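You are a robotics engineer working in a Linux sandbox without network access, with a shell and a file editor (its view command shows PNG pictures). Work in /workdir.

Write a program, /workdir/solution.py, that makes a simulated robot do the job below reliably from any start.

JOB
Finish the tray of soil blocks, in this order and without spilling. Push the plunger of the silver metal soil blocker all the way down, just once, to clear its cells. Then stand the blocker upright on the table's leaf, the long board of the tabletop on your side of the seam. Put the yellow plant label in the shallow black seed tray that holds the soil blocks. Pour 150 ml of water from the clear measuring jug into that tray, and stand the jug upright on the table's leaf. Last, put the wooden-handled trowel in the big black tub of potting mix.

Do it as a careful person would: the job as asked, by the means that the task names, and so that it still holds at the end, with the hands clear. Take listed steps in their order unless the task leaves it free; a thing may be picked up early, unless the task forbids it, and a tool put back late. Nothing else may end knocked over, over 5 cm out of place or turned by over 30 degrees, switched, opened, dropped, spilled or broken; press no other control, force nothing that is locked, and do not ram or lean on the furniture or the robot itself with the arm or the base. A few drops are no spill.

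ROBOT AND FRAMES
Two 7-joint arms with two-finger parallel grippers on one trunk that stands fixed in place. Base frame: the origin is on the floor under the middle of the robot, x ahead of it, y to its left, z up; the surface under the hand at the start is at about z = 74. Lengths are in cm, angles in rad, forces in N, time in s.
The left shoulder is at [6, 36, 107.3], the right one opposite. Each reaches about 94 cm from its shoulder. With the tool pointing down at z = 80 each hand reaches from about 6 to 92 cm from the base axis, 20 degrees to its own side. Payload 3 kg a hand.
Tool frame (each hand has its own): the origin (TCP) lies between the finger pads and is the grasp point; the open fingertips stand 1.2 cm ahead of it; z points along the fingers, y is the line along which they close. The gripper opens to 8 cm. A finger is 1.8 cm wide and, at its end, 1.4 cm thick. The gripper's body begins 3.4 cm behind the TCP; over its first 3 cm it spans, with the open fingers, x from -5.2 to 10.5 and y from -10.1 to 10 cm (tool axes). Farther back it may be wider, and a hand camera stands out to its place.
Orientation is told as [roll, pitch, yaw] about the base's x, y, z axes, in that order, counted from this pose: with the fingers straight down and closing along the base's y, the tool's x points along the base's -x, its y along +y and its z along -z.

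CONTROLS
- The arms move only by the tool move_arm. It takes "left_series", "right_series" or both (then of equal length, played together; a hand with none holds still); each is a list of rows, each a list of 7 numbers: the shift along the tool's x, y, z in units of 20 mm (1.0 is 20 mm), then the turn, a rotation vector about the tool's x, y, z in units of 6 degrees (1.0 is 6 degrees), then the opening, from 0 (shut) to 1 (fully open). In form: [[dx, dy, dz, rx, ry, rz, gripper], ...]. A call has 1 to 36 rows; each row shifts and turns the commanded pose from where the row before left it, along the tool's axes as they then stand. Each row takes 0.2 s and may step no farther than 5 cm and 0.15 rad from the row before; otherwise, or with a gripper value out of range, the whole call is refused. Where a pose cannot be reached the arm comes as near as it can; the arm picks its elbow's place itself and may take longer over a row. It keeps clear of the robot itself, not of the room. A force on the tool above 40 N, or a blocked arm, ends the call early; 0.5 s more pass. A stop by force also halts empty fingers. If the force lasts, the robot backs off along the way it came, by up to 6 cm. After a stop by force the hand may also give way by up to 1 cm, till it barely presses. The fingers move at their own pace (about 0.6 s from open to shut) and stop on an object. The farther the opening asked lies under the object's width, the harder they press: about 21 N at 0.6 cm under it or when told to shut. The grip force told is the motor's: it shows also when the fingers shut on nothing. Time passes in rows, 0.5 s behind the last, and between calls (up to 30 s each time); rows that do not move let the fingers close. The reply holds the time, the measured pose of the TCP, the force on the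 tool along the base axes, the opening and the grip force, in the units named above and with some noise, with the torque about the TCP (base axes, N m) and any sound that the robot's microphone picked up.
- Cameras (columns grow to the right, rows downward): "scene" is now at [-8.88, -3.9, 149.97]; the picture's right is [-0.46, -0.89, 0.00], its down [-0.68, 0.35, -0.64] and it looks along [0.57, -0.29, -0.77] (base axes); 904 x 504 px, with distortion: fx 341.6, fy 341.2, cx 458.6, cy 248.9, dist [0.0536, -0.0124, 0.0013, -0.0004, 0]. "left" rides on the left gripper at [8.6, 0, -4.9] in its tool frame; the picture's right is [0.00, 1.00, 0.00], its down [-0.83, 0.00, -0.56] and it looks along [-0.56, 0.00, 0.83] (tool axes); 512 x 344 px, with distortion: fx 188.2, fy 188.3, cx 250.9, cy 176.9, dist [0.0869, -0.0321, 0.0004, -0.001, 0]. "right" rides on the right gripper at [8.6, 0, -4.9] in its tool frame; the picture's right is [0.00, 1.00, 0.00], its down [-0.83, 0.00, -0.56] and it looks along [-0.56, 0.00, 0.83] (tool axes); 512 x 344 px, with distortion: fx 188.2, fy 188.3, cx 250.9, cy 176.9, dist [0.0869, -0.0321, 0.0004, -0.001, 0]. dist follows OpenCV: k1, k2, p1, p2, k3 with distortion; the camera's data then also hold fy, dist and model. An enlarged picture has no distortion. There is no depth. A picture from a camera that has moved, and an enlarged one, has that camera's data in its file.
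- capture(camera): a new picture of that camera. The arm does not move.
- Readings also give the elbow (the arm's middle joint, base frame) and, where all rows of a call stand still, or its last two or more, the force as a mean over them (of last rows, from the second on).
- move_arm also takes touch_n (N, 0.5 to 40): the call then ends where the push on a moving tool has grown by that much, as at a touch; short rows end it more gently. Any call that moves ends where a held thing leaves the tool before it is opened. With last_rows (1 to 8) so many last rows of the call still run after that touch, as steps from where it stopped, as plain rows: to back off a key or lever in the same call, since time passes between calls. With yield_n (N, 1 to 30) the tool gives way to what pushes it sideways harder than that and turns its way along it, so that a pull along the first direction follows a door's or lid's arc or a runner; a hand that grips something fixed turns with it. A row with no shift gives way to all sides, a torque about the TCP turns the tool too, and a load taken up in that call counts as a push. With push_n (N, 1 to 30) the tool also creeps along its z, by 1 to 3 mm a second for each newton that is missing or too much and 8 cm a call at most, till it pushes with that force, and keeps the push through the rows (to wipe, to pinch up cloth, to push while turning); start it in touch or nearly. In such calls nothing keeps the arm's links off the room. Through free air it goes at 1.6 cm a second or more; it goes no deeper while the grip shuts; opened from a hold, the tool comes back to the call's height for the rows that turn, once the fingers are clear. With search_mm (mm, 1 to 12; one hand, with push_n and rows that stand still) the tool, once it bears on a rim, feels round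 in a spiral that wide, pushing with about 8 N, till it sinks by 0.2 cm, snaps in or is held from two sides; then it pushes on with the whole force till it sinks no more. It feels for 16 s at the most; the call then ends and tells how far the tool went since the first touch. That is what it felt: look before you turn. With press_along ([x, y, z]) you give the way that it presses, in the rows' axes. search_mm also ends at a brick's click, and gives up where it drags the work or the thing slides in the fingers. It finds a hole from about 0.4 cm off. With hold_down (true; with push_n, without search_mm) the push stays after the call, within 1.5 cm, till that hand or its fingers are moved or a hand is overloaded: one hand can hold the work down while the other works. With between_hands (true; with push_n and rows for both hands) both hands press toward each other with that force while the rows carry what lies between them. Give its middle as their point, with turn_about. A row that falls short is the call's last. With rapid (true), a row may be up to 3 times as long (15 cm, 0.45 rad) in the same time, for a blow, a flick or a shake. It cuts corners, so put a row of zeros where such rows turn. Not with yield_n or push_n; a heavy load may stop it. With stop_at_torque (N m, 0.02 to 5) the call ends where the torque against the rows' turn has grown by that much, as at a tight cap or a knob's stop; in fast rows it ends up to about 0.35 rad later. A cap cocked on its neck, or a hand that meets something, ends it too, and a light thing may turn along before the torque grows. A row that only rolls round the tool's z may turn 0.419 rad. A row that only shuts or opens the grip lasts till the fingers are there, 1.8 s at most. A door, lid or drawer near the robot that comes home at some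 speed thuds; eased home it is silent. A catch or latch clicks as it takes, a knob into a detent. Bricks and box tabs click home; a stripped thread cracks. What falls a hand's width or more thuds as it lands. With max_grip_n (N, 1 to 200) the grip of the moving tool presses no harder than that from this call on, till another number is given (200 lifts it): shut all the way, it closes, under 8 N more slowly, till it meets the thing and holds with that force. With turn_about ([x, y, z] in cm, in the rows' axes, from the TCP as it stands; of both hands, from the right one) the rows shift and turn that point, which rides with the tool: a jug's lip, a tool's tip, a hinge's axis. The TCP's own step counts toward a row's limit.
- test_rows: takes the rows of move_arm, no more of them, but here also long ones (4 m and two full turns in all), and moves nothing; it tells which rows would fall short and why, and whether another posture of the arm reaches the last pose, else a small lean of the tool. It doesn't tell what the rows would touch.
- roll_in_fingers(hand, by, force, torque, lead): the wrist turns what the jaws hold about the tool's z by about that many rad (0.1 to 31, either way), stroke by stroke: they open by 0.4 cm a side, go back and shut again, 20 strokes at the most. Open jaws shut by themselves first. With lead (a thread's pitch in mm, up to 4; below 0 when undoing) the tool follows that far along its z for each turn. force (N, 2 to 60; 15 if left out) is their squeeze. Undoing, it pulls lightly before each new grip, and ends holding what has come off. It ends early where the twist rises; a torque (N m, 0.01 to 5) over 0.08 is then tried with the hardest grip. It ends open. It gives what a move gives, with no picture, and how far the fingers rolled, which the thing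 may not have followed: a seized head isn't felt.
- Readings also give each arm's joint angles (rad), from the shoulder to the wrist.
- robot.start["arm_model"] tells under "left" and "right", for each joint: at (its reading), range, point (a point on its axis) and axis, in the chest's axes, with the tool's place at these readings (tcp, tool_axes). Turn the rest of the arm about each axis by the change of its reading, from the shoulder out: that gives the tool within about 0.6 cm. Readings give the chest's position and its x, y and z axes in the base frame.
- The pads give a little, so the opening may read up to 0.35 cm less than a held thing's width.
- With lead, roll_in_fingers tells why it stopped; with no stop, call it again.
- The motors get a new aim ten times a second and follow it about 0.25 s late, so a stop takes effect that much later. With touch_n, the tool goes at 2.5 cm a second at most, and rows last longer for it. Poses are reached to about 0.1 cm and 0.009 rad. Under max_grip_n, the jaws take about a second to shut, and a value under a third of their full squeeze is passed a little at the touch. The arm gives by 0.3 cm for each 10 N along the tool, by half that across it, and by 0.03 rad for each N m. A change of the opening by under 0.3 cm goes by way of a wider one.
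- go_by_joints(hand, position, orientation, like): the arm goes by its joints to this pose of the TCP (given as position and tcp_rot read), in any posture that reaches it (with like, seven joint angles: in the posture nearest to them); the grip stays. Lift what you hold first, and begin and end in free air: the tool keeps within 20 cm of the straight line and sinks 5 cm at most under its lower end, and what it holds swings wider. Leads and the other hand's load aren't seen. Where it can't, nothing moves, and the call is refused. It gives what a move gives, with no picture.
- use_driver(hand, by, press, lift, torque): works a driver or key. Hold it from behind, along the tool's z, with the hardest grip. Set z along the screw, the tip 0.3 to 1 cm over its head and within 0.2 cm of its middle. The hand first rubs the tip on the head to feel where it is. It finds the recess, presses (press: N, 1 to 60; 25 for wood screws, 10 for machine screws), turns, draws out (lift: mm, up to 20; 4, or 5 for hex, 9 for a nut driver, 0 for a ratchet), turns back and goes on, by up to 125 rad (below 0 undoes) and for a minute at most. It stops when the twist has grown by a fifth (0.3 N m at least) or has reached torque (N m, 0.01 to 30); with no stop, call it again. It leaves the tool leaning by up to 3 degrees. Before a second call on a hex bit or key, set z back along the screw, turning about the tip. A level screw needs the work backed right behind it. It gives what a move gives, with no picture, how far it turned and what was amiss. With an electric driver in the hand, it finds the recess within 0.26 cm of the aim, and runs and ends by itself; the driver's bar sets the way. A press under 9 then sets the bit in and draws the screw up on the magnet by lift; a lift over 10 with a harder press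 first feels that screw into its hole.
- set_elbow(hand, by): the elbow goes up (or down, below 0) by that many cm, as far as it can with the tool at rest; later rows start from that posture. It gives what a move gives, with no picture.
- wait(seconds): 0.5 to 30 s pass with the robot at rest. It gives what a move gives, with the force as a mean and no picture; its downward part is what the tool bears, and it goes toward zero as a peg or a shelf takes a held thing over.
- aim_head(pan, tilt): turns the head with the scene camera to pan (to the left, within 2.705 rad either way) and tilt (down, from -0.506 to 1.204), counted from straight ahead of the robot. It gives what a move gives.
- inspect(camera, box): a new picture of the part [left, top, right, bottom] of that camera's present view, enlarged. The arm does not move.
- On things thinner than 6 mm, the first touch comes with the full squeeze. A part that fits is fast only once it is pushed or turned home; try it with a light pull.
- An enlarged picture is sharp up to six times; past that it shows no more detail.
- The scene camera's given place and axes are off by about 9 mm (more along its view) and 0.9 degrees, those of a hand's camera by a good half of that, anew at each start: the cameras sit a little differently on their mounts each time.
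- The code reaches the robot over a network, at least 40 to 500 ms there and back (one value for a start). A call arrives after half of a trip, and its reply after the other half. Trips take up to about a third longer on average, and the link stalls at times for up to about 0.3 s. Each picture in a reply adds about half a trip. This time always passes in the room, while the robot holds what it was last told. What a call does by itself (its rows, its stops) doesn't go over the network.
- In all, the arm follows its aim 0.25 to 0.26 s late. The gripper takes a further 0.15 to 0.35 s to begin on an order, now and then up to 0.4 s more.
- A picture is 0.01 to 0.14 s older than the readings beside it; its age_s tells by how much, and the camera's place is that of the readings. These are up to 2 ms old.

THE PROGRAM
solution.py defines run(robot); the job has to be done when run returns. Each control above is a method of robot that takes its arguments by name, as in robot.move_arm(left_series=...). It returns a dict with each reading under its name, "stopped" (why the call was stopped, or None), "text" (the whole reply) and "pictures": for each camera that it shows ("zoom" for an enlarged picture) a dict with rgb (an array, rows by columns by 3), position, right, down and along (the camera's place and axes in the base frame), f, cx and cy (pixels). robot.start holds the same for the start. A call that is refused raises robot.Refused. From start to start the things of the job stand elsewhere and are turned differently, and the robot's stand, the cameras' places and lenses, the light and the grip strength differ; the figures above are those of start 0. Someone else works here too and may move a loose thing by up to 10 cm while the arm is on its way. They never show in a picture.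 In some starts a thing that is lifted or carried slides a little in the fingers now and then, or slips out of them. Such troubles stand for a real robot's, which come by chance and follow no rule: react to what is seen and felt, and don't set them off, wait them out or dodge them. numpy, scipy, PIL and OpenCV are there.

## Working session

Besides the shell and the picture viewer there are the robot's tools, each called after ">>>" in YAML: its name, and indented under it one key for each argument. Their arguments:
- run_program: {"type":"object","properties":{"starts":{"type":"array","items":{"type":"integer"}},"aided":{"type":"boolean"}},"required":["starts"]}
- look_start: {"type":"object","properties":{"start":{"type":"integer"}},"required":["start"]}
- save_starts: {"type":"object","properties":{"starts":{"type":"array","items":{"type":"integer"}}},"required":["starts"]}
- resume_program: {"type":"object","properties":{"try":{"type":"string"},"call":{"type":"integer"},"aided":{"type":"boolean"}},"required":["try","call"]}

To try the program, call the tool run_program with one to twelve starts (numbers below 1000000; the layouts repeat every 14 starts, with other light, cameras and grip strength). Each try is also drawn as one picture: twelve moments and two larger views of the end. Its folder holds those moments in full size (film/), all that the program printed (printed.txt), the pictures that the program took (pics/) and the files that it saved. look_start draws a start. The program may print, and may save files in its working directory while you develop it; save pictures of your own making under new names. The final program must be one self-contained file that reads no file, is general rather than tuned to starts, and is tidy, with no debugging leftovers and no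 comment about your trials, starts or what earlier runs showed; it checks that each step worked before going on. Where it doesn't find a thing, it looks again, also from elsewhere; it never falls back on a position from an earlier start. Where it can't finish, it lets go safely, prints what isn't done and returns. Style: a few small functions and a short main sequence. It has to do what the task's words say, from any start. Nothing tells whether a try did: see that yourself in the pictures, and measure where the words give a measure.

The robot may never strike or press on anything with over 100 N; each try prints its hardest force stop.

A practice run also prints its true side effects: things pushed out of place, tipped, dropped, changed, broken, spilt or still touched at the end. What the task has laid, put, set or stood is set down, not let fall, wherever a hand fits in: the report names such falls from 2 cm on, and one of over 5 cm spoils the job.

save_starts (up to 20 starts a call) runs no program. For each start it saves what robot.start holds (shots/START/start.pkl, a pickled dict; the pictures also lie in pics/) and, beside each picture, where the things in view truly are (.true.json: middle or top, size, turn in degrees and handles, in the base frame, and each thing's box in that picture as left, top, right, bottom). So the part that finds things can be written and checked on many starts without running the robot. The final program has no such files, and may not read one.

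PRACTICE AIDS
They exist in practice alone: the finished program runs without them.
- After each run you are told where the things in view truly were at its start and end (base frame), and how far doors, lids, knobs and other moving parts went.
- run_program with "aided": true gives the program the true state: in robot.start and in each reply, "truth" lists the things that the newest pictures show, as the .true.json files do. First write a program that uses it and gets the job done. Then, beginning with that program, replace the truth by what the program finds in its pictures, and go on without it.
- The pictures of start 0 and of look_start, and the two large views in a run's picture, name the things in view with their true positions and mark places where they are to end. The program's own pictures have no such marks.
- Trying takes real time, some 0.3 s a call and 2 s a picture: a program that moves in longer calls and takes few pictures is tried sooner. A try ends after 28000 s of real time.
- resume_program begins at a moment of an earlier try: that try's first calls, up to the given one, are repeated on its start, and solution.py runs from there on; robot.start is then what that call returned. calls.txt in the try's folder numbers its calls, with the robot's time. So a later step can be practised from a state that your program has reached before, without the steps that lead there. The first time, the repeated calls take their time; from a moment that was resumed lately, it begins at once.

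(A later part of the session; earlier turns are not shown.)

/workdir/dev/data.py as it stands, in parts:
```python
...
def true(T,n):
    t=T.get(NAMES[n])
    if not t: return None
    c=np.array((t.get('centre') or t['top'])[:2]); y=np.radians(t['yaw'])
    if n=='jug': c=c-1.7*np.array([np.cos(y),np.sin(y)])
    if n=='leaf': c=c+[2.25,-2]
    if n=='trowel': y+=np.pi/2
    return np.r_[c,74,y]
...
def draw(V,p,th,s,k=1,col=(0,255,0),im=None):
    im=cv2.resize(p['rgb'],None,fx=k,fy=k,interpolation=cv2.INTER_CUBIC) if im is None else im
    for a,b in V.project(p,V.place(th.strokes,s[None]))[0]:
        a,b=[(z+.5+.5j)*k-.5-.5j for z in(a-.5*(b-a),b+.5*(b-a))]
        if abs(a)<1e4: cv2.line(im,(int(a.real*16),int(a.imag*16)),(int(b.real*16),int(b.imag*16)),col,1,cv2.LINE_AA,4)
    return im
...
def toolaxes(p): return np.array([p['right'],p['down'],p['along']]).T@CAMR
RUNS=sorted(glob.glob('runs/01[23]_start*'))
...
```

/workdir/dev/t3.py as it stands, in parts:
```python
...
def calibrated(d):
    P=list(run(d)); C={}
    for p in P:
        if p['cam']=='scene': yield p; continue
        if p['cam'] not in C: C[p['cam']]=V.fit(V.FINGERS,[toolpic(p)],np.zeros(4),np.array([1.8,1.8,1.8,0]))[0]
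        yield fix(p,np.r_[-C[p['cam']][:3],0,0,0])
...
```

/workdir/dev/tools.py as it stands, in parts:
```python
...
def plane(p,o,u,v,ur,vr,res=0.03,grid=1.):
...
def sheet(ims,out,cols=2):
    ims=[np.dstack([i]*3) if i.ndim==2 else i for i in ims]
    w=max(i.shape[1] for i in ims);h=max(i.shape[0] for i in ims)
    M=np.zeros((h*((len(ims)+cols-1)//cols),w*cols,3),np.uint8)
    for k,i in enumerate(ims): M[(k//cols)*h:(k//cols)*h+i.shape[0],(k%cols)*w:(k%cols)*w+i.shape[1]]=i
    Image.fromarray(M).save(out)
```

```bash
cd /workdir && cat dev/vision.py && cat dev/data.py && cat dev/t3.py dev/t4.py
```

```text
from collections import namedtuple
from itertools import product

import cv2
import numpy as np

TABLE = 74.0

def wire(*lines, spacing):
    """Short strokes along the given polylines and along their mirror images in y."""
    strokes = []
    for line in lines:
        line = np.array(line, float)
        run = np.r_[0, np.cumsum(np.linalg.norm(np.diff(line, axis=0), axis=1))]
        count = max(1, round(run[-1] / spacing))
        ends = (np.arange(count)[:, None] + [0.4, 0.6]) * run[-1] / count
        strokes.extend(np.stack([np.interp(ends, run, column) for column in line.T], -1))
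    return np.concatenate([strokes, np.multiply(strokes, [1, -1, 1])])

def half_box(length, width, z):
    x, y = length / 2, width / 2
    return [(-x, 0, z), (-x, y, z), (x, y, z), (x, 0, z)]

def half_ring(radius, z, end=np.pi):
    return [(radius * np.cos(a), radius * np.sin(a), z) for a in np.linspace(0, end, 40)]

Thing = namedtuple("Thing", "name colours step strokes shade", defaults=[None])
GREY, YELLOW, ORANGE = (0.4, 0.4, 0.2), (-0.3, 0.6, -0.3), (0.3, 1.2, -1.5)
LEAF = Thing("leaf", [GREY, ORANGE], 3, wire(half_box(34.7, 148.5, 0), spacing=5), ((5,40,80),(25,255,255)))
TRAY = Thing("tray", [GREY], 3, wire(half_box(54.3, 27.4, 6.4), spacing=3), ((0,0,0),(180,255,90)))
TUB = Thing("tub", [GREY], 3, wire(half_box(66.7, 50.7, 15), half_box(63, 47, 15.3), half_box(52.6, 38.2, 7), spacing=6), ((0,0,0),(180,255,90)))
BLOCKER = Thing("blocker", [GREY], 1.5, wire(half_box(20.6, 2.5, 17.9), half_box(20.5, 5.3, 10.2), half_box(7, .6, 25.9), spacing=1.5))
LABEL = Thing("label", [YELLOW], 1.5, wire([(-5, 0, .2), (-5, .9, .2), (3.4, .9, .2), (5, 0, .2)], spacing=.8))
JUG = Thing("jug", [GREY, ORANGE], 1.5, wire(half_ring(5.05, .1), half_ring(5.2, 4.6), half_ring(6, 14.5, 2.6) + [(-7, 0, 14.5)],
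            [(5.9, 1, 13.2), (8.3, 1, 13.2), (9.6, 1, 12), (9.9, 1, 10), (9.6, 1, 3), (9.6, 0, 3)], spacing=1.2))
TROWEL = Thing("trowel", [GREY, ORANGE], 2, wire([(-15.2, 0, 1.6), (-14, 1.5, 1.6), (-12, 1.7, 1.6), (-3.3, 1, 1.2), (-3.2, .4, 1.1), (.3, .4, 1.1),
            (.3, 3.1, .1), (7, 3.1, .1), (10, 2.5, .1), (13, 1.3, .1), (15.2, 0, .1)], spacing=1.2))
FINGERS = Thing("fingers", [GREY], .3, wire([(.9, 4, .9), (.9, 5.48, .9), (.9, 5.48, -.45), (.9, 6.68, -2.2)], [(.9, 5, .9), (.9, 5, -.6), (-.9, 5, -.6), (-.9, 4.2, -.6)], spacing=.25))

def project(picture, points):
    """Pixel of each point as column + 1j * row."""
    frame = np.float32([picture["right"], picture["down"], picture["along"]])
    x, y, depth = np.moveaxis(np.float32(points - picture["position"]) @ frame.T, -1, 0)
    depth = np.maximum(depth, 0.1)
    x, y = x / depth, y / depth
    k1, k2 = np.float32(picture.get("dist", (0, 0))[:2])
    r2 = np.minimum(x * x + y * y, 3)
    bulge = 1 + k1 * r2 + k2 * r2 * r2
    return picture["f"] * bulge * (x + 1j * y) + complex(picture["cx"], picture["cy"])

EPS=2.0; SIG=1.0; NORM=0; BAL=0; DOG=0
def edges(picture, colours):
    """Edge strength and doubled edge direction of each pixel, as two channels."""
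    field, energy = 0, EPS**2
    for colour in colours:
        image = picture["rgb"] @ np.float32(colour)
        dy, dx = np.gradient(cv2.GaussianBlur(image, (0, 0), SIG))
        field, energy = field + np.dstack([dy * dy - dx * dx, -2 * dx * dy]), energy + dx * dx + dy * dy
    if NORM: energy=(energy+cv2.GaussianBlur(energy,(0,0),NORM))/2
    return field / energy[..., None]

def place(strokes, spots):
    flat = (strokes[..., 0] + 1j * strokes[..., 1]) * np.exp(1j * spots[:, 3, None, None])
    return np.stack([flat.real, flat.imag, np.broadcast_to(strokes[..., 2], flat.shape)], -1) + spots[:, None, None, :3]

def agreement(picture, field, strokes, spots):
    pixels = project(picture, place(strokes, spots))
    middle, way = pixels.mean(-1), np.angle(pixels[..., 1] - pixels[..., 0])
    seen = cv2.remap(field, np.float32(middle.real), np.float32(middle.imag), cv2.INTER_LINEAR)
    want=np.stack([np.cos(2*way),np.sin(2*way)],-1); w=want-BAL*want.mean(1,keepdims=True)
    return (seen*w).sum((1,2))/(want*w).sum((1,2))

def rate(picture, field, thing, spots, blur):
    scale = picture["f"] / np.linalg.norm(picture["position"] - np.median(spots[:,:3],0)) if thing.name!='fingers' else 20
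    blurred = cv2.GaussianBlur(field, (0, 0), max(1, BL * blur * scale))
    if DOG: blurred=blurred-DOG*cv2.GaussianBlur(field,(0,0),max(DS,4*BL*blur*scale))
    out=np.concatenate([agreement(picture, blurred, thing.strokes, spots[i:i + 1000]) for i in range(0, len(spots), 1000)])
    if thing.shade:
        mask=cv2.inRange(cv2.cvtColor(picture['rgb'],cv2.COLOR_RGB2HSV),*thing.shade)
        for i in range(0,len(spots),1000):
            px=project(picture,place(thing.strokes[:,:1]*[.85,.85,1],spots[i:i+1000]))[...,0]
            out[i:i+1000]*=(cv2.remap(mask,np.float32(px.real),np.float32(px.imag),cv2.INTER_LINEAR).mean(1)/255)**PW
    return out
PW=1
BL=.35; DS=8; KEEP=(400, 150, 60, 20, 10, 1)
def fit(thing, pictures, centre, span):
    """Best (x, y, z, yaw) of the thing within span of centre, and how well it agrees with the picture."""
    fields = [edges(picture, thing.colours) for picture in pictures]
    steps = thing.step * np.array([1, 1, 1, 1.5 / np.abs(thing.strokes[..., :2]).max()])
    counts = np.ceil(span / steps)
    spots = centre + steps * np.array(list(product(*(np.arange(-n, n + 1) for n in counts))))
    around = np.array(list(product(*([-1, 0, 1] if n else [0] for n in counts))))
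    for keep in KEEP:
        each = np.array([rate(picture, field, thing, spots, steps[0]) for picture, field in zip(pictures, fields)])
        scores = each.sum(0)
        best, steps = spots[np.argsort(-scores)[:keep]], steps / 2
        spots = np.unique((best[:, None] + around * steps).reshape(-1, 4).round(5), axis=0)
    return best[0], scores.max()
import pickle,glob,json,os,numpy as np,cv2
from tools import load,sheet
NAMES={'leaf':'table leaf','tray':'seed tray','tub':'mixing tub','blocker':'soil blocker','label':'plant label','jug':'measuring jug','trowel':'garden trowel'}
def true(T,n):
    t=T.get(NAMES[n])
    if not t: return None
    c=np.array((t.get('centre') or t['top'])[:2]); y=np.radians(t['yaw'])
    if n=='jug': c=c-1.7*np.array([np.cos(y),np.sin(y)])
    if n=='leaf': c=c+[2.25,-2]
    if n=='trowel': y+=np.pi/2
    return np.r_[c,74,y]
def run(d):
    L=pickle.load(open(d+'/log.pkl','rb'))[1:]
    F=[f for f in sorted(glob.glob(d+'/pics/*.png')) if '/000_' not in f]
    good=None
    for l in L:
        lab=l[4].get('plant label')
        if lab and lab['centre'][1]<60: good=lab; break
    for f,l in zip(F,L):
        p=load(f); p.update(list(l[3].values())[0]); p['file']=f; p['cam']=l[2]['camera']; p['T']=l[4]; lab=l[4].get('plant label'); good=lab if lab and lab['centre'][1]<60 else good; p['T']['plant label']=good; p['kind']=l[1]; p['n']=l[0]
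        yield p
def err(n,s,t):
    per=2*np.pi if n in('jug','trowel') else np.pi
    return np.r_[s[:2]-t[:2],np.degrees((s[3]-t[3]+per/2)%per-per/2)]
def draw(V,p,th,s,k=1,col=(0,255,0),im=None):
    im=cv2.resize(p['rgb'],None,fx=k,fy=k,interpolation=cv2.INTER_CUBIC) if im is None else im
    for a,b in V.project(p,V.place(th.strokes,s[None]))[0]:
        a,b=[(z+.5+.5j)*k-.5-.5j for z in(a-.5*(b-a),b+.5*(b-a))]
        if abs(a)<1e4: cv2.line(im,(int(a.real*16),int(a.imag*16)),(int(b.real*16),int(b.imag*16)),col,1,cv2.LINE_AA,4)
    return im
from scipy.spatial.transform import Rotation
CAMR=np.array([[0,1,0],[-.829,0,-.559],[-.559,0,.829]])
def toolpic(p):
    return dict(p,position=np.array([8.6,0,-4.9]),right=CAMR[0],down=CAMR[1],along=CAMR[2])
def toolaxes(p): return np.array([p['right'],p['down'],p['along']]).T@CAMR
RUNS=sorted(glob.glob('runs/01[23]_start*'))
def fix(p,x):
    F=np.array([p['right'],p['down'],p['along']]).T@Rotation.from_rotvec(x[3:],degrees=True).as_matrix()
    return dict(p,position=p['position']+toolaxes(p)@x[:3],right=F[:,0],down=F[:,1],along=F[:,2])
from data import *
import vision as V,time,sys
cv2.setNumThreads(1)
np.set_printoptions(precision=2,suppress=True,linewidth=200)
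def calibrated(d):
    P=list(run(d)); C={}
    for p in P:
        if p['cam']=='scene': yield p; continue
        if p['cam'] not in C: C[p['cam']]=V.fit(V.FINGERS,[toolpic(p)],np.zeros(4),np.array([1.8,1.8,1.8,0]))[0]
        yield fix(p,np.r_[-C[p['cam']][:3],0,0,0])
A=V.agreement
def margin(th,ps,centre=np.array([58,10,74,0.]),span=(40,62)):
    p=ps[-1]
    if th.name=='blocker': centre=true(p['T'],'tray')*[1,1,1,0]; span=(22,12)
    if th.name in ('jug','trowel','label'): centre=true(p['T'],'leaf')*[1,1,1,0]; span=(22,72)
    t=true(p['T'],th.name); per=2*np.pi if th.name in('jug','trowel') else np.pi
    sp=np.array([*span,0,np.pi if th.name in('jug','trowel','label') else np.pi/2])
    V.agreement=A
    s,q=V.fit(th,ps,centre,sp); e=err(th.name,s,t); ok=np.linalg.norm(e[:2])<4 and abs(e[2])<15
    if not ok:
        s0,q0=max((V.fit(th,ps,t+[0,0,0,k],np.array([1,1,0,.03])) for k in ([0,np.pi] if th.name=='label' else [0])),key=lambda x:x[1])
        IM.append((q0-q-1,[draw(V,p,th,s,col=(255,0,0),im=draw(V,p,th,s0)) for p in ps])); return q0,q,ok,e
    def B(pic,f,st,spots):
        near=(np.linalg.norm(spots[:,:2]-t[:2],axis=1)<8)&(abs((spots[:,3]-t[3]+per/2)%per-per/2)<(9 if th.name=='jug' else .5))
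        return A(pic,f,st,spots)-near
    V.agreement=B; s2,r=V.fit(th,ps,centre,sp); V.agreement=A; IM.append((q-r,[draw(V,p,th,s2,col=(255,0,0),im=draw(V,p,th,s)) for p in ps]))
    return q,r,ok,e
if __name__=='__main__':
  k=int(os.environ.get('K',0)); OUT=[]
  for cfg in sys.argv[2:]:
    exec(cfg,V.__dict__); print(cfg)
    P=[[next(run(d))] for d in RUNS+sorted(glob.glob('runs/010_*'))]
    for n in sys.argv[1].split(','):
        IM=[]; t0=time.time(); th=getattr(V,n.upper()); R=[margin(th,p) for p in P]
        q=np.array([r[:2] for r in R]); E=np.array([r[3] for r in R if r[2]] or [[9,9,9]])
        print('  %-8s ok %d true %.2f..%.2f false %.2f..%.2f minmargin %.2f'%(n,sum(r[2] for r in R),q[:,0].min(),q[:,0].max(),q[:,1].min(),q[:,1].max(),(q[:,0]-q[:,1]).min()),'bias',E.mean(0),'max',abs(E).max(0),'%.1fs'%((time.time()-t0)/36),flush=True)
        IM.sort(key=lambda x:x[0]); OUT+=IM[0][1]+IM[1][1]
  sheet([o[40:,150:] for o in OUT[-8:]],'v/t3_%s.png'%sys.argv[1][:4],2)
from t3 import *
rng=np.random.default_rng(0); OUT=[]
for cfg in sys.argv[2:]:
    exec(cfg,V.__dict__); print(cfg); R={}
    for d in RUNS:
        for p in list(calibrated(d))[3:]:
            tcp=p['position']-toolaxes(p)@[8.6,0,-4.9]
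            def g(n): t=true(p['T'],n); return np.linalg.norm(t[:2]+(8 if n=='jug' else 0)*np.array([np.cos(t[3]),np.sin(t[3])])-tcp[:2])
            n=min(('blocker','label','jug','trowel'),key=g); th=getattr(V,n.upper()); t=true(p['T'],n)
            if n not in sys.argv[1]: continue
            low=tcp[2]<{'blocker':104,'jug':90}.get(n,80)
            s,q=V.fit(th,[p],t+rng.normal(size=4)*[1,1,0,.08],np.array([4,4,0,.35]))
            f=V.fit(th,[p],t+[*(toolaxes(p)[:2,1]*(7 if n!='jug' else -12*np.sign((t[:2]-tcp[:2])@toolaxes(p)[:2,1]))),0,0],np.array([1,1,0,.2]))[1]
            e=err(n,s,t); c,si=np.cos(t[3]),np.sin(t[3]); e[:2]=[c*e[0]+si*e[1],-si*e[0]+c*e[1]]
            R.setdefault((n,low),[]).append((np.r_[e,q,f],draw(V,p,th,s,1),d))
    for k in sorted(R):
        a=np.array([r[0] for r in R[k]]); w=np.argsort(-(abs(a[:,0])+abs(a[:,1])+abs(a[:,2])*.15))
        print('  %-8s %d n=%d'%(*k,len(a)),'bias',a[:,:3].mean(0),'sd',a[:,:3].std(0),'max',abs(a[:,:3]).max(0),'q %.2f..%.2f none<%.2f'%(a[:,3].min(),a[:,3].max(),a[:,4].max()),R[k][w[0]][2][-2:])
        OUT+=[R[k][i][1] for i in w[:2]]
sheet(OUT[-16:],'v/t4.png',4)
```

```bash
cd /workdir && cat dev/e8.py && cat dev/e10.py && cat dev/tools.py && cat lg
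```

```text
def run(robot):
    robot=Spy(robot)
    L,R=Hand(robot,'left'),Hand(robot,'right')
    def T(n):
        t=robot.T[n]; c=np.array((t.get('centre') or t['top'])[:2]); y=np.radians(t['yaw'])
        if n=='measuring jug': c=c-1.7*heading(y)
        if n=='garden trowel': y+=np.pi/2
        return np.r_[c,y]
    def survey():
        robot.capture(camera='scene'); robot.inspect(camera='scene',box=[250,190,690,436])
    def approach(name,off,z,hover,yaws,opening,hands):
        H=None
        for k in range(4):
            p=T(name); xy=p[:2]+off*heading(p[2])
            opts=[(h,at(xy,z,p[2]+y)) for h in hands for y in yaws]
            opts=[o for o in opts if abs(o[0].polar(o[1])[5])<2.6]
            opts.sort(key=lambda o:(not 31<o[0].polar(o[1])[0]<77, hands.index(o[0]), abs(o[0].polar(o[1])[5])))
            h,g=opts[0]
            if H and H is not h: H.park()
            H=h; H.opening=opening
            H.reaches(at(xy,110,g[5]),g)
            if k==0: H.move(np.r_[H.pose[:2],110,H.pose[3:]],at(xy,110,g[5])); H.look()
            H.move(at(xy,hover,g[5])); H.look()
            if np.linalg.norm(T(name)[:2]-p[:2])<.3: return H,g
    def grab(name,off,z,hover,yaws,opening,hands,gap):
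        for k in range(3):
            H,g=approach(name,off,z,hover,yaws,opening,hands)
            H.move(g,step=.4,touch_n=3); H.jaws(0)
            H.level(H.pose[2]+2,step=.4)
            if H.gap>gap: return H
            H.jaws(opening); H.level(hover); H.look()
    L.park(); R.park()
    robot.aim_head(pan=.1,tilt=.9); survey()
    leaf=T('table leaf'); tray=T('seed tray'); tub=T('mixing tub')
    for H in (R,L):
        c=np.array([42,-5]) if H is R else np.array([52,35])
        for y in (-1.3,0,1.3):
            y+=-H.sign*.3
            H.move(at(c-4*heading(y),108,y,0,.25)); H.look()
        if H is R: H.park()
    H,g=approach('soil blocker',0,101.4,108,(0,np.pi),1,[L])
    H.jaws(0); H.level(103); H.level(100,step=.3,touch_n=3); top=H.pose[2]
    H.level(top-5,step=.5)
    H.play([[0]*7]*8,push_n=22)
    H.play([[0,0,0,1/6,0,0,0]]*14+[[0]*7]*3,push_n=22,turn_about=[0,2.7,22])
    H.play([[0,0,0,-1/6,0,0,0]]*14+[[0]*7]*2,push_n=22,turn_about=[0,2.7,22])
    H.level(105,step=.6)
    H=grab('soil blocker',0,99.7,108,(0,np.pi),.6,[L],.3)
    H.load(2); H.level(108,step=1); H.look()
    H.move(at(leaf[:2]+[0,45],108,0),step=2.5); H.look()
    H.level(101.5,step=1.5); H.level(97,step=.3,touch_n=3); H.jaws(.6); H.level(110); H.look()
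    H.park(); survey()
    H=grab('plant label',0,75,85,(0,np.pi),.6,[L,R],1)
    H.level(95); H.look()
    spot=tray[:2]+9*heading(tray[2])+[0,3]
    H.move(at(spot,95,tray[2]+H.sign*np.pi/2),step=2.5); H.look()
    H.level(79); H.level(74,step=.3,touch_n=2.5); H.jaws(.45); H.level(100); H.look()
    H.park(); survey()
    H=grab('measuring jug',8,85.6,98,(-np.pi/2,np.pi/2),1,[L,R],4)
    s=np.sign(wrap(T('measuring jug')[2]-H.pose[5]))
    H.level(90,step=.6); H.look()
    mid=np.array([leaf[0]+8,tray[1]+4])
    H.move(at(mid,94,-s*np.pi/2),step=1.5,turn=.07); H.look()
    lip=tray[:2]+17*heading(tray[2])+[0,3]
    def pp(a,z):
        a=np.radians(a); return at(lip+[15*np.cos(a)+2.9*np.sin(a),0],z+15*np.sin(a)-2.9*np.cos(a),-s*np.pi/2,s*a)
    H.move(pp(25,95),pp(45,89),step=1.5,turn=.04); w0=H.load(15); H.look()
    H.move(pp(61,84),step=1,turn=.02); H.load(6)
    H.move(pp(45,89),step=1,turn=.05); print('POURED',w0,(w0-H.load(15))/.00981); H.look()
    H.move(pp(25,95),at(mid,94,-s*np.pi/2,-s*.05),step=1.5,turn=.05); H.look()
    H.level(88,step=1); H.level(84,step=.25,touch_n=3); H.jaws(1); H.level(100); H.look()
    H.park(); survey()
    H=grab('garden trowel',-6,75.4,90,(0,np.pi),.8,[R,L],1)
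    H.load(2); H.level(95,step=2); H.look()
    H.move(at(tub[:2]-[9,0],95,0),step=2.5); H.look()
    H.level(74,step=.5,touch_n=2.5); H.jaws(.6); H.level(100); H.look()
    H.park(); survey()
    print('\n'*1200)

def run(robot):
    robot=Spy(robot)
    L,R=Hand(robot,'left'),Hand(robot,'right')
    def T(n):
        t=robot.T[n]; c=np.array((t.get('centre') or t['top'])[:2]); y=np.radians(t['yaw'])
        if n=='measuring jug': c=c-1.7*heading(y)
        if n=='garden trowel': y+=np.pi/2
        return np.r_[c,y]
    def park(H):
        H.move(np.r_[H.pose[:2],max(H.pose[2],108),H.pose[3:]],at([48,52*H.sign],118,0,0,.4))
    park(L); park(R)
    robot.aim_head(pan=.2,tilt=.85); robot.capture(camera='scene'); L.look(); R.look()
    last=None
    for name,off,z,dy,op,leans in (('soil blocker',0,99.6,0,.6,[0]),('plant label',0,75.4,0,.6,[0,.25,-.25,.5,-.5]),('measuring jug',8,85.4,np.pi/2,1,[0]),('garden trowel',-1.3,75.4,0,.6,[0,.25,-.25,.5,-.5])):
        p=T(name); xy=p[:2]+off*heading(p[2]); jug=T('measuring jug')
        opts=[(h,at(xy,z+.6*abs(l),p[2]+dy+f,0,l)) for h in (L,R) for f in (0,np.pi) for l in leans]
        def cost(o):
            r,_,_,_,l,tw=o[0].polar(o[1])
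            c=abs(l)*6+abs(tw)*.5+abs(r-52)/15
            if name=='plant label': c+=5*(np.linalg.norm(xy-10*heading(o[1][5])-jug[:2])<17)+5*(xy[0]-12*np.cos(o[1][5])>T('table leaf')[0]+15)
            return c
        opts=sorted([o for o in opts if abs(o[0].polar(o[1])[5])<2.6],key=cost)
        up=lambda g,z:np.r_[g[:2],z,g[3:]]
        for H,g in opts:
            if H.reaches(up(g,110),g): break
        else:
            robot.out('NO WAY',name); continue
        robot.out('CHOSE',name,H.side,g.round(2),H.polar(g).round(2))
        H.opening=op
        H.move(up(g,110),up(g,g[2]+(15 if name=="garden trowel" and np.linalg.norm(xy-jug[:2])<=23 else 10))); H.look()
        if name!='garden trowel' or np.linalg.norm(xy-jug[:2])>23:
            H.move(up(g,g[2]+5)); H.move(g,step=.3,touch_n=3); H.look()
        park(H)
    print('\n'*1200)
import json, numpy as np, cv2, sys
sys.path.insert(0,'/workdir/dev')
from PIL import Image
def load(f):
    f=f.rsplit('.',1)[0] if f.endswith(('.png','.json')) else f
    p=json.load(open(f+'.json'))
    for k in ('position','right','down','along','dist'):
        if k in p: p[k]=np.array(p[k],float)
    p['rgb']=np.array(Image.open(f+'.png').convert('RGB'))
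    return p
from lib0 import project
def plane(p,o,u,v,ur,vr,res=0.03,grid=1.):
    a=np.arange(ur[0],ur[1],res); b=np.arange(vr[1],vr[0],-res)
    P=np.array(o)+a[None,:,None]*np.array(u)+b[:,None,None]*np.array(v)
    uv=project(p,P.reshape(-1,3)).reshape(len(b),len(a),2).astype(np.float32)
    im=cv2.remap(p['rgb'],uv[...,0],uv[...,1],cv2.INTER_CUBIC)
    if grid:
        for x in np.arange(np.ceil(ur[0]),ur[1],grid):
            for y in np.arange(np.ceil(vr[0]),vr[1],grid):
                cv2.circle(im,(int((x-ur[0])/res),int((vr[1]-y)/res)),1,(0,255,0),-1)
            cv2.putText(im,'%g'%x,(int((x-ur[0])/res)-6,12),0,.35,(255,255,0))
        for y in np.arange(np.ceil(vr[0]),vr[1],grid): cv2.putText(im,'%g'%y,(0,int((vr[1]-y)/res)+4),0,.35,(255,255,0))
    return im
def sheet(ims,out,cols=2):
    ims=[np.dstack([i]*3) if i.ndim==2 else i for i in ims]
    w=max(i.shape[1] for i in ims);h=max(i.shape[0] for i in ims)
    M=np.zeros((h*((len(ims)+cols-1)//cols),w*cols,3),np.uint8)
    for k,i in enumerate(ims): M[(k//cols)*h:(k//cols)*h+i.shape[0],(k%cols)*w:(k%cols)*w+i.shape[1]]=i
    Image.fromarray(M).save(out)
#!/bin/bash
# lg file from to
grep -v '^$' $1 | sed 's/: the force on the tool.*//; s/out of reach, approached as far as the arm can//' | awk -v a=$2 -v b=$3 '/^ *#[0-9]+/{n=substr($1,2)+0} n>=a&&n<=b' | sed -E 's/\] \[-?0\.0[0-9]*, -?0\.0[0-9]*, ([^]]*)\] \[/] [\1] [/; s/ move//; s/, / /g' | cut -c1-${4:-200}
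```

View /workdir/start0/pics/000_scene.png

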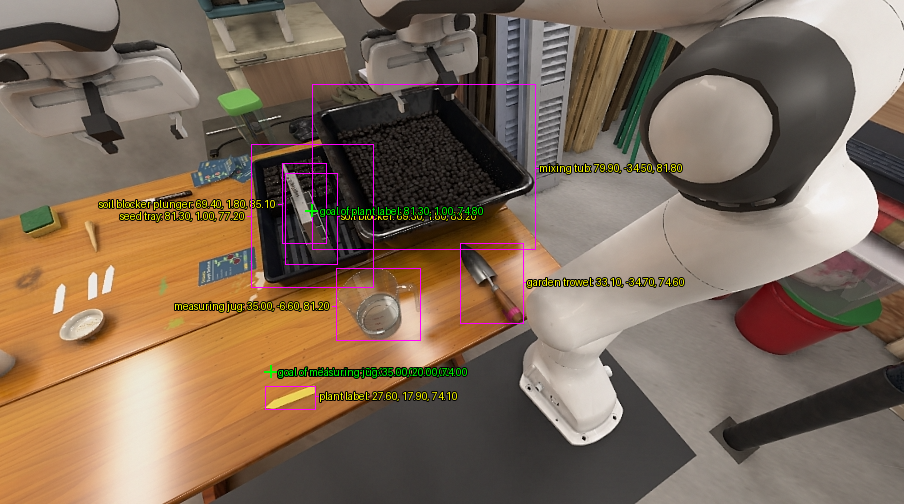

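```bash
cd /workdir && ls runs/012_start28 runs/012_start28/pics runs/010_start0 runs/010_start0/pics | head -120; cat mont.py; cat dev/lib0.py | head -40
```

```text
runs/010_start0:
calls.txt
film
film.png
log.pkl
pics
printed.txt
solution.py

runs/010_start0/pics:
000_left.json
000_left.png
000_right.json
000_right.png
000_scene.json
000_scene.png
007_scene.json
007_scene.png
008_zoom.json
008_zoom.png
010_right.json
010_right.png
013_right.json
013_right.png
015_right.json
015_right.png
020_left.json
020_left.png
023_left.json
023_left.png
025_left.json
025_left.png
029_left.json
029_left.png
031_left.json
031_left.png
045_left.json
045_left.png
048_left.json
048_left.png
056_left.json
056_left.png
060_left.json
060_left.png
066_left.json
066_left.png
070_scene.json
070_scene.png
071_zoom.json
071_zoom.png
075_right.json
075_right.png
077_right.json
077_right.png
084_right.json
084_right.png
086_right.json
086_right.png
093_right.json
093_right.png
096_scene.json
096_scene.png
097_zoom.json
097_zoom.png
100_left.json
100_left.png
103_left.json
103_left.png
109_left.json
109_left.png
112_left.json
112_left.png
116_left.json
116_left.png
123_left.json
123_left.png
125_left.json
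125_left.png
131_left.json
131_left.png
134_scene.json
134_scene.png
135_zoom.json
135_zoom.png
139_left.json
139_left.png
142_left.json
142_left.png
150_left.json
150_left.png
152_left.json
152_left.png
156_left.json
156_left.png
161_scene.json
161_scene.png
162_zoom.json
162_zoom.png

runs/012_start28:
calls.txt
film
film.png
log.pkl
pics
printed.txt
solution.py
spy.txt

runs/012_start28/pics:
000_left.json
000_left.png
000_right.json
000_right.png
000_scene.json
000_scene.png
005_scene.json
005_scene.png
006_left.json
006_left.png
import sys
from PIL import Image
# usage: mont.py out cols scale files...
out,cols,scale=sys.argv[1],int(sys.argv[2]),float(sys.argv[3])
ims=[Image.open(f).convert('RGB') for f in sys.argv[4:]]
ims=[i.resize((int(i.width*scale),int(i.height*scale)),Image.LANCZOS) for i in ims]
w=max(i.width for i in ims);h=max(i.height for i in ims)
M=Image.new('RGB',(w*cols,h*((len(ims)+cols-1)//cols)))
for k,i in enumerate(ims): M.paste(i,((k%cols)*w,(k//cols)*h))
M.save(out)
import numpy as np, pickle
from scipy.spatial.transform import Rotation as Rot
DOWN=np.diag([-1.,1.,-1.])
def rz(a): return Rot.from_euler('z',a).as_matrix()
def ry(a): return Rot.from_euler('y',a).as_matrix()
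def rx(a): return Rot.from_euler('x',a).as_matrix()
rad=np.radians
def A(*a): return np.array(a,float)
class Arm:
    def __init__(s,robot,side):
        s.robot=robot; s.side=side; s.read(robot.start); s.grip=1.0 if s.gap>7.5 else 0.0
    def read(s,r):
        s.r=r; g=lambda k:r.get(s.side+'_'+k)
        s.p=np.array(g('position')); s.R=Rot.from_euler('xyz',g('tcp_rot')).as_matrix()@DOWN
        s.gap=g('finger_gap'); s.f=np.array(g('mean force') or g('contact_force')); s.q=np.array(g('joint angles')); s.m=g('moment')
        return r
    def show(s,tag=''):
        print(tag,s.side,'t',s.r['time_s'],'p',s.p,'rot',s.r[s.side+'_tcp_rot'],'f',s.f,'m',s.m,'gap',s.gap,'gf',s.r[s.side+'_gripper_force'],'q',s.q,'stop',s.r['stopped'],[ (k,v) for k,v in s.r.items() if 'sound' in k or 'hear' in k])
    def rows(s,p,R,step=3.,turn=.12,p0=None,R0=None):
        p0=s.p if p0 is None else p0; R0=s.R if R0 is None else R0
        rv=Rot.from_matrix(R0.T@R).as_rotvec()
        n=max(1,int(np.ceil(max(np.linalg.norm(p-p0)/step,np.linalg.norm(rv)/turn))))
        out=[]
        for i in range(n):
            Ri=R0@Rot.from_rotvec(rv*i/n).as_matrix()
            out.append([*(Ri.T@(p-p0)/n/2),*(np.degrees(rv)/n/6),s.grip])
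        return out
    def play(s,rows,**kw):
        for i in range(0,len(rows),36):
            r=s.read(s.robot.move_arm(**{s.side+'_series':[[float(v) for v in x] for x in rows[i:i+36]]},**kw))
            if r['stopped']: break
        return r
    def go(s,p=None,R=None,step=3.,turn=.12,**kw):
        return s.play(s.rows(s.p if p is None else np.array(p,float),s.R if R is None else R,step,turn),**kw)
    def jaws(s,g,**kw):
        s.grip=g; return s.play([[0]*6+[g]]*3,**kw)
    def wait(s,t): return s.read(s.robot.wait(seconds=t))
    def joints(s,p,R,like=None):
        kw={} if like is None else {'like':[float(v) for v in like]}
        return s.read(s.robot.go_by_joints(hand=s.side,position=[float(v) for v in p],orientation=Rot.from_matrix(R@DOWN).as_euler('xyz').tolist(),**kw))
```

```bash
cd /workdir && python3 mont.py v/a.png 2 1 runs/012_start28/pics/005_scene.png runs/012_start29/pics/005_scene.png runs/012_start31/pics/005_scene.png runs/013_start39/pics/005_scene.png; cat runs/012_start28/pics/005_scene.json | head -30; for d in runs/01[23]_*; do echo $d; grep -E "CHOSE|NO WAY" $d/spy.txt; done
```

```text
{"position": [-7.91, 1.73, 150.24], "right": [0.1994, -0.9799, 0.0], "down": [-0.7352, -0.1496, -0.6612], "along": [0.6479, 0.1318, -0.7502], "f": 384.6, "cx": 458.6, "cy": 248.9, "fy": 384.2, "dist": [0.0536, -0.0124, 0.0013, -0.0004, 0], "model": "radial", "age_s": 0.031}runs/012_start28
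CHOSE soil blocker left [69.3  1.8 99.6  0.   0.   0. ] [71.95 -0.5  99.6   0.    0.    1.28]
CHOSE plant label left [27.6  17.9  75.4   0.    0.   -1.69] [28.18 -0.7  75.4   0.    0.   -0.21]
CHOSE measuring jug left [ 33.05 -12.59  85.4    0.     0.    -0.31] [55.61 -1.06 85.4   0.    0.    1.53]
CHOSE garden trowel left [ 31.8  -34.7   75.4    0.     0.     3.14] [75.26 -1.22 75.4   0.    0.   -1.14]
runs/012_start29
CHOSE soil blocker left [74.3  6.8 99.6  0.   0.   0. ] [74.28 -0.4  99.6   0.    0.    1.19]
CHOSE plant label left [43.2  42.   75.4   0.    0.    4.17] [37.68  0.16 75.4   0.    0.   -1.49]
CHOSE measuring jug left [ 26.58 -15.01  85.4    0.     0.     4.56] [55.01 -1.19 85.4   0.    0.    0.24]
CHOSE garden trowel right [ 36.8 -29.7  75.4   0.    0.    0. ] [31.44  0.2  75.4   0.    0.   -0.99]
runs/012_start30
CHOSE soil blocker left [74.3 11.8 99.6  0.   0.   0. ] [72.46 -0.34 99.6   0.    0.    1.13]
CHOSE plant label left [42.5  42.6  75.4   0.    0.   -0.96] [37.09  0.18 75.4   0.    0.   -0.35]
CHOSE measuring jug left [39.4  -7.5  85.4   0.    0.    4.71] [54.84 -0.92 85.4   0.    0.    0.13]
CHOSE garden trowel left [ 36.8  -24.7   75.4    0.     0.     3.14] [68.07 -1.1  75.4   0.    0.   -1.25]
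runs/012_start31
CHOSE soil blocker left [69.3 11.8 99.6  0.   0.   0. ] [67.77 -0.37 99.6   0.    0.    1.15]
CHOSE plant label left [31.2  12.2  75.4   0.    0.   -1.55] [ 3.466e+01 -7.600e-01  7.540e+01  0.000e+00  0.000e+00 -1.000e-02]
CHOSE measuring jug left [ 33.73 -13.25  85.4    0.     0.     4.01] [56.52 -1.06 85.4   0.    0.   -0.43]
CHOSE garden trowel left [ 31.8  -24.7   75.4    0.     0.     3.14] [65.96 -1.17 75.4   0.    0.   -1.19]
runs/012_start32
CHOSE soil blocker left [69.3 11.8 99.6  0.   0.   0. ] [67.77 -0.37 99.6   0.    0.    1.15]
CHOSE plant label left [39.9  41.8  75.4   0.    0.    5.36] [34.39  0.17 75.4   0.    0.   -0.31]
CHOSE measuring jug right [38.38 16.66 85.4   0.    0.    1.94] [61.82  1.02 85.4   0.    0.    0.13]
CHOSE garden trowel left [ 31.8  -24.7   75.4    0.     0.     3.14] [65.96 -1.17 75.4   0.    0.   -1.19]
runs/012_start33
CHOSE soil blocker left [74.3  6.8 99.6  0.   0.   0. ] [74.28 -0.4  99.6   0.    0.    1.19]
CHOSE plant label left [37.6 27.  75.4  0.   0.   5.2] [ 3.286e+01 -2.800e-01  7.540e+01  0.000e+00  0.000e+00 -2.000e-02]
CHOSE measuring jug right [27.97  5.49 85.4   0.    0.    7.21] [46.95  1.08 85.4   0.    0.   -0.94]
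CHOSE garden trowel right [ 36.8 -29.7  75.4   0.    0.    0. ] [31.44  0.2  75.4   0.    0.   -0.99]
runs/012_start34
CHOSE soil blocker left [74.3 11.8 99.6  0.   0.   0. ] [72.46 -0.34 99.6   0.    0.    1.13]
CHOSE plant label left [35.2  43.9  75.4   0.    0.   -0.16] [30.25  0.26 75.4   0.    0.    0.36]
CHOSE measuring jug right [38.36  7.24 85.4   0.    0.    2.76] [54.01  0.93 85.4   0.    0.    1.04]
CHOSE garden trowel left [ 36.8  -24.7   75.4    0.     0.     3.14] [68.07 -1.1  75.4   0.    0.   -1.25]
runs/013_start35
CHOSE soil blocker left [69.3 11.8 99.6  0.   0.   0. ] [67.77 -0.37 99.6   0.    0.    1.15]
CHOSE plant label left [48.1  33.3  75.4   0.    0.    6.18] [ 4.219e+01 -6.000e-02  7.540e+01  0.000e+00  0.000e+00  7.400e-01]
CHOSE measuring jug left [ 35.4  -10.19  85.4    0.     0.     4.54] [ 5.476e+01 -1.000e+00  8.540e+01  0.000e+00  0.000e+00  4.000e-02]
CHOSE garden trowel left [ 31.8  -24.7   75.4    0.     0.     3.14] [65.96 -1.17 75.4   0.    0.   -1.19]
runs/013_start36
CHOSE soil blocker left [69.3  6.8 99.6  0.   0.   0. ] [69.71 -0.43 99.6   0.    0.    1.22]
CHOSE plant label left [36.8 38.7 75.4  0.   0.  -1.4] [30.92  0.09 75.4   0.    0.   -0.7 ]
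CHOSE measuring jug left [27.92 -9.46 85.4   0.    0.    3.28] [50.47 -1.12 85.4   0.    0.   -1.1 ]
CHOSE garden trowel left [ 31.8  -29.7   75.4    0.     0.     3.14] [70.58 -1.2  75.4   0.    0.   -1.16]
runs/013_start37
CHOSE soil blocker left [69.3 11.8 99.6  0.   0.   0. ] [67.77 -0.37 99.6   0.    0.    1.15]
CHOSE plant label left [42.2  26.1  75.4   0.    0.   -2.02] [37.53 -0.27 75.4   0.    0.   -0.97]
CHOSE measuring jug left [ 35.64 -14.3   85.4    0.     0.     3.68] [58.39 -1.04 85.4   0.    0.   -0.78]
CHOSE garden trowel left [ 31.8  -24.7   75.4    0.     0.     3.14] [65.96 -1.17 75.4   0.    0.   -1.19]
runs/013_start38
CHOSE soil blocker left [69.3 16.8 99.6  0.   0.   0. ] [66.15 -0.29 99.6   0.    0.    1.08]
CHOSE plant label left [3.65e+01 4.73e+01 7.54e+01 0.00e+00 0.00e+00 2.00e-02] [32.53  0.35 75.4   0.    0.    0.45]
CHOSE measuring jug right [26.18  1.06 85.4   0.    0.    2.91] [42.2   1.07 85.4   0.    0.    1.06]
CHOSE garden trowel left [ 31.8  -19.7   75.4    0.     0.     3.14] [61.39 -1.14 75.4   0.    0.   -1.22]
runs/013_start39
CHOSE soil blocker left [69.3 21.8 99.6  0.   0.   0. ] [64.87 -0.22 99.6   0.    0.    1.01]
CHOSE plant label left [22.7 23.3 75.7  0.   0.5  4.4] [20.98 -0.65 75.7   0.    0.5  -0.45]
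CHOSE measuring jug right [23.26  6.6  85.4   0.    0.    6.82] [45.96  1.19 85.4   0.    0.   -1.43]
CHOSE garden trowel left [ 31.8  -14.7   75.4    0.     0.     3.14] [56.89 -1.1  75.4   0.    0.   -1.26]
runs/013_start40
CHOSE soil blocker left [69.3 11.8 99.6  0.   0.   0. ] [67.77 -0.37 99.6   0.    0.    1.15]
CHOSE plant label left [47.3  40.   75.4   0.    0.    0.52] [41.49  0.1  75.4   0.    0.    1.21]
CHOSE measuring jug right [30.55  2.02 85.4   0.    0.    3.05] [45.26  1.   85.4   0.    0.    1.27]
CHOSE garden trowel left [ 31.8  -24.7   75.4    0.     0.     3.14] [65.96 -1.17 75.4   0.    0.   -1.19]
runs/013_start41
CHOSE soil blocker left [74.3  6.8 99.6  0.   0.   0. ] [74.28 -0.4  99.6   0.    0.    1.19]
CHOSE plant label right [32.2  24.1  75.4   0.    0.   -3.11] [65.56  1.16 75.4   0.    0.    1.23]
CHOSE measuring jug left [43.01 -4.65 85.4   0.    0.    5.22] [54.97 -0.83 85.4   0.    0.    0.55]
CHOSE garden trowel right [ 36.8 -29.7  75.4   0.    0.    0. ] [31.44  0.2  75.4   0.    0.   -0.99]
```

View /workdir/v/a.png

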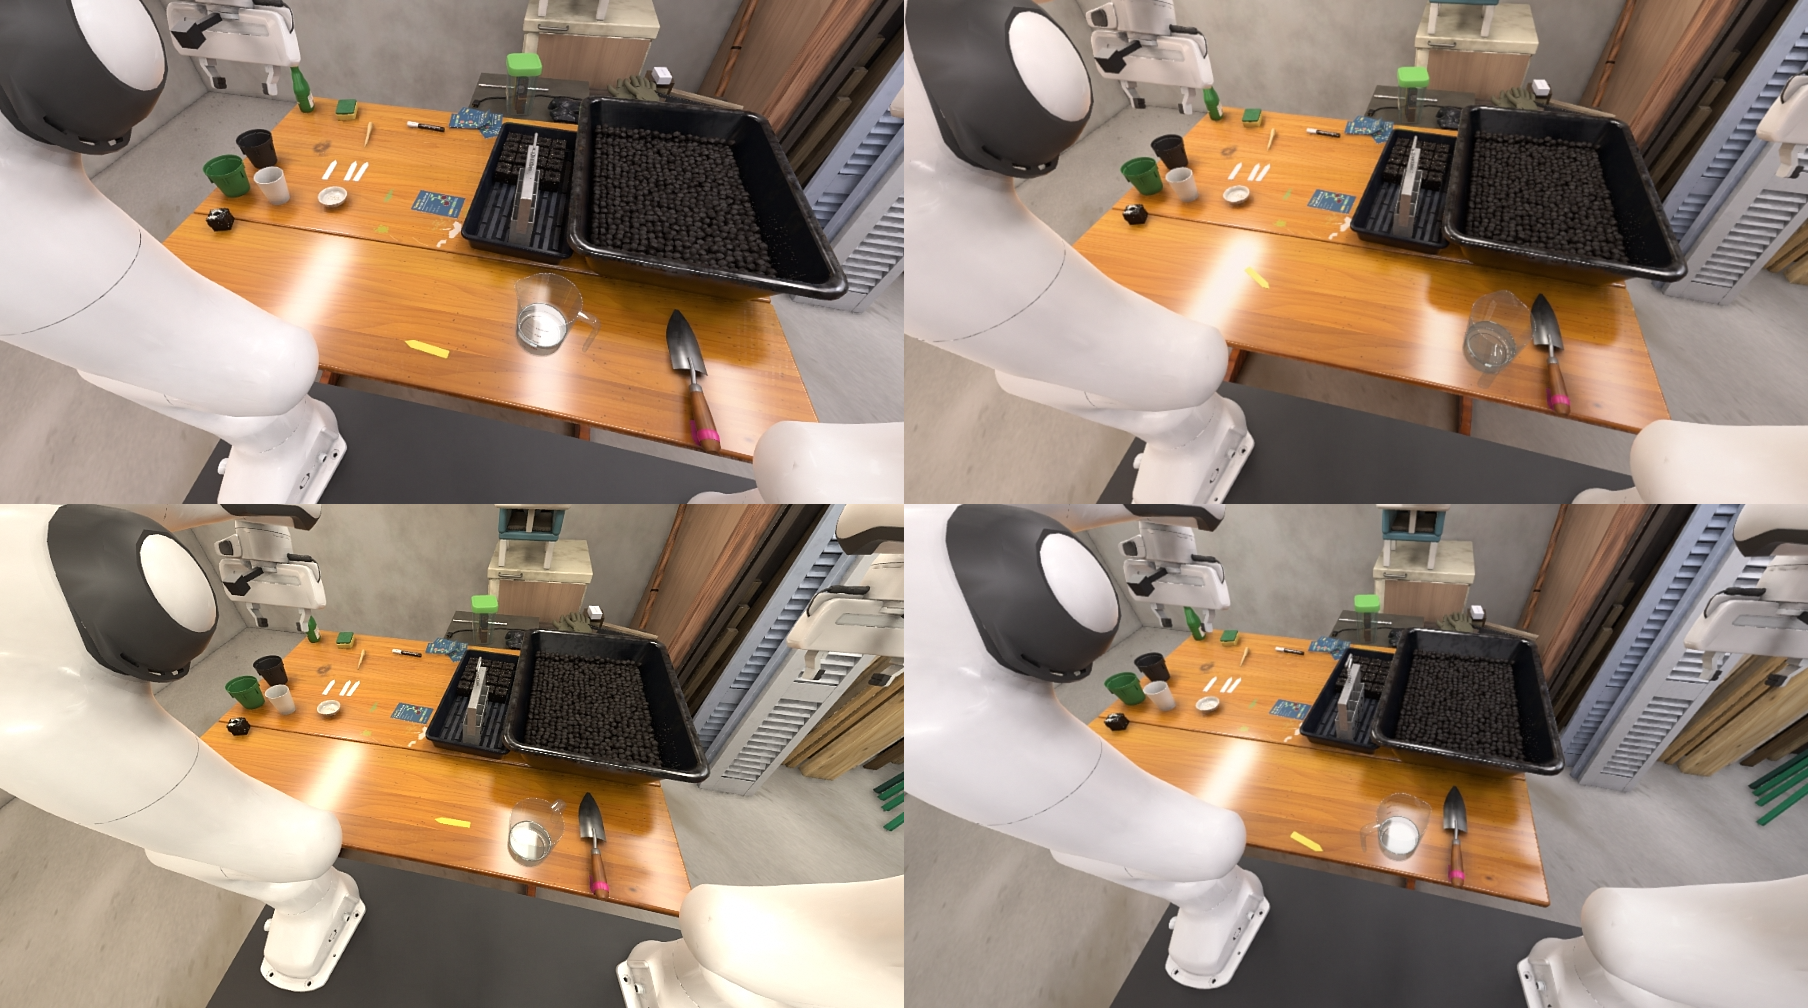

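```bash
cd /workdir && cat > dev/t5.py <<'E'
from t3 import *
OUT=[]
for d in ('runs/010_start0','runs/010_start6'):
    for p in calibrated(d):
        if p['cam']=='scene': continue
        tcp=p['position']-toolaxes(p)@[8.6,0,-4.9]; t=true(p['T'],'tray')
        if p['n']>75 and abs(tcp[1]-t[1])<6 and tcp[2]>93 and abs(toolaxes(p)[2,2])>.95:
            print(p['file'],tcp-t[:3])
            OUT.append(draw(V,p,V.TRAY,t,1))
sheet(OUT[:9],'v/a.png',3)
E
python3 dev/t5.py
```

```text
runs/010_start0/pics/112_left.png [-38.47   3.96  20.48]
runs/010_start0/pics/125_left.png [-38.54   4.02  20.35]
runs/010_start0/pics/131_left.png [-38.47   4.08  26.4 ]
runs/010_start6/pics/100_left.png [-47.88  -4.06  36.19]
runs/010_start6/pics/102_left.png [-47.86  -4.13  24.19]
runs/010_start6/pics/112_left.png [-38.55   3.87  20.12]
runs/010_start6/pics/125_left.png [-38.61   3.85  20.39]
runs/010_start6/pics/131_left.png [-38.6    3.86  26.23]
```

View /workdir/v/a.png

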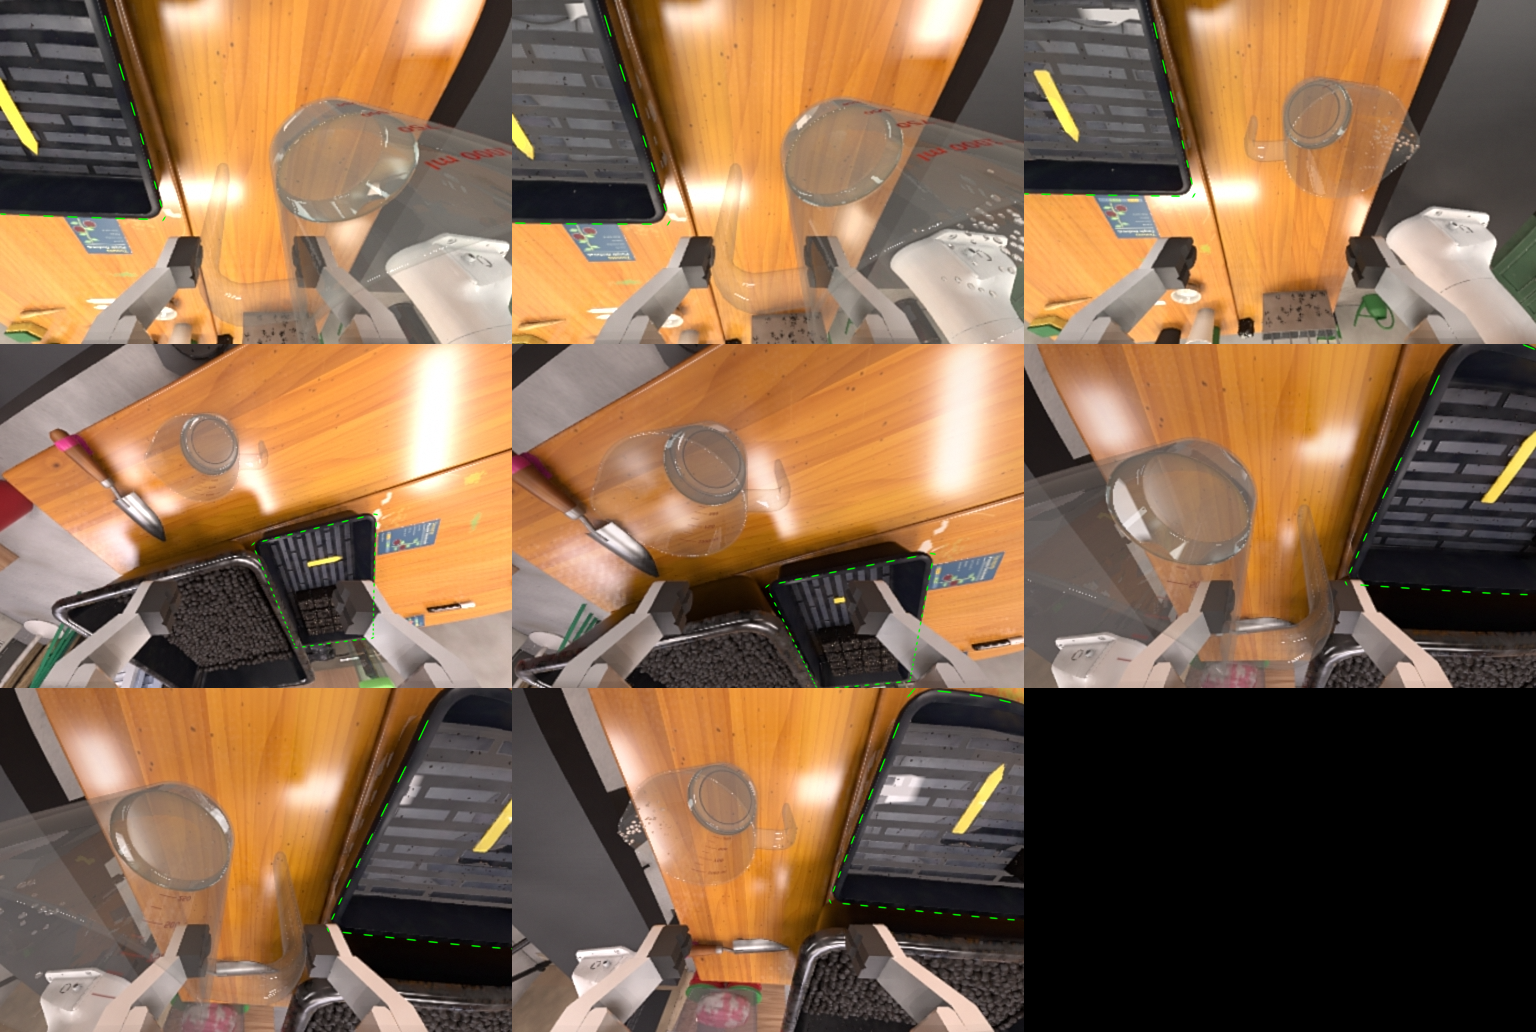

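```bash
cd /workdir && cat > dev/t6.py <<'E'
from t3 import *
from tools import plane
OUT=[]
for d in RUNS[:8]:
    for p in list(calibrated(d))[3:]:
        tcp=p['position']-toolaxes(p)@[8.6,0,-4.9]; t=true(p['T'],'trowel')
        if np.linalg.norm(tcp[:2]-t[:2])<3 and 80<tcp[2]<87:
            im=plane(p,t[:3]+[0,0,1.8],[1,0,0],[0,1,0],(-17,17),(-4.5,4.5),.036)
            OUT.append(im)
sheet(OUT[:4],'v/a.png',2)
E
python3 dev/t6.py
```

```text
(no output)
```

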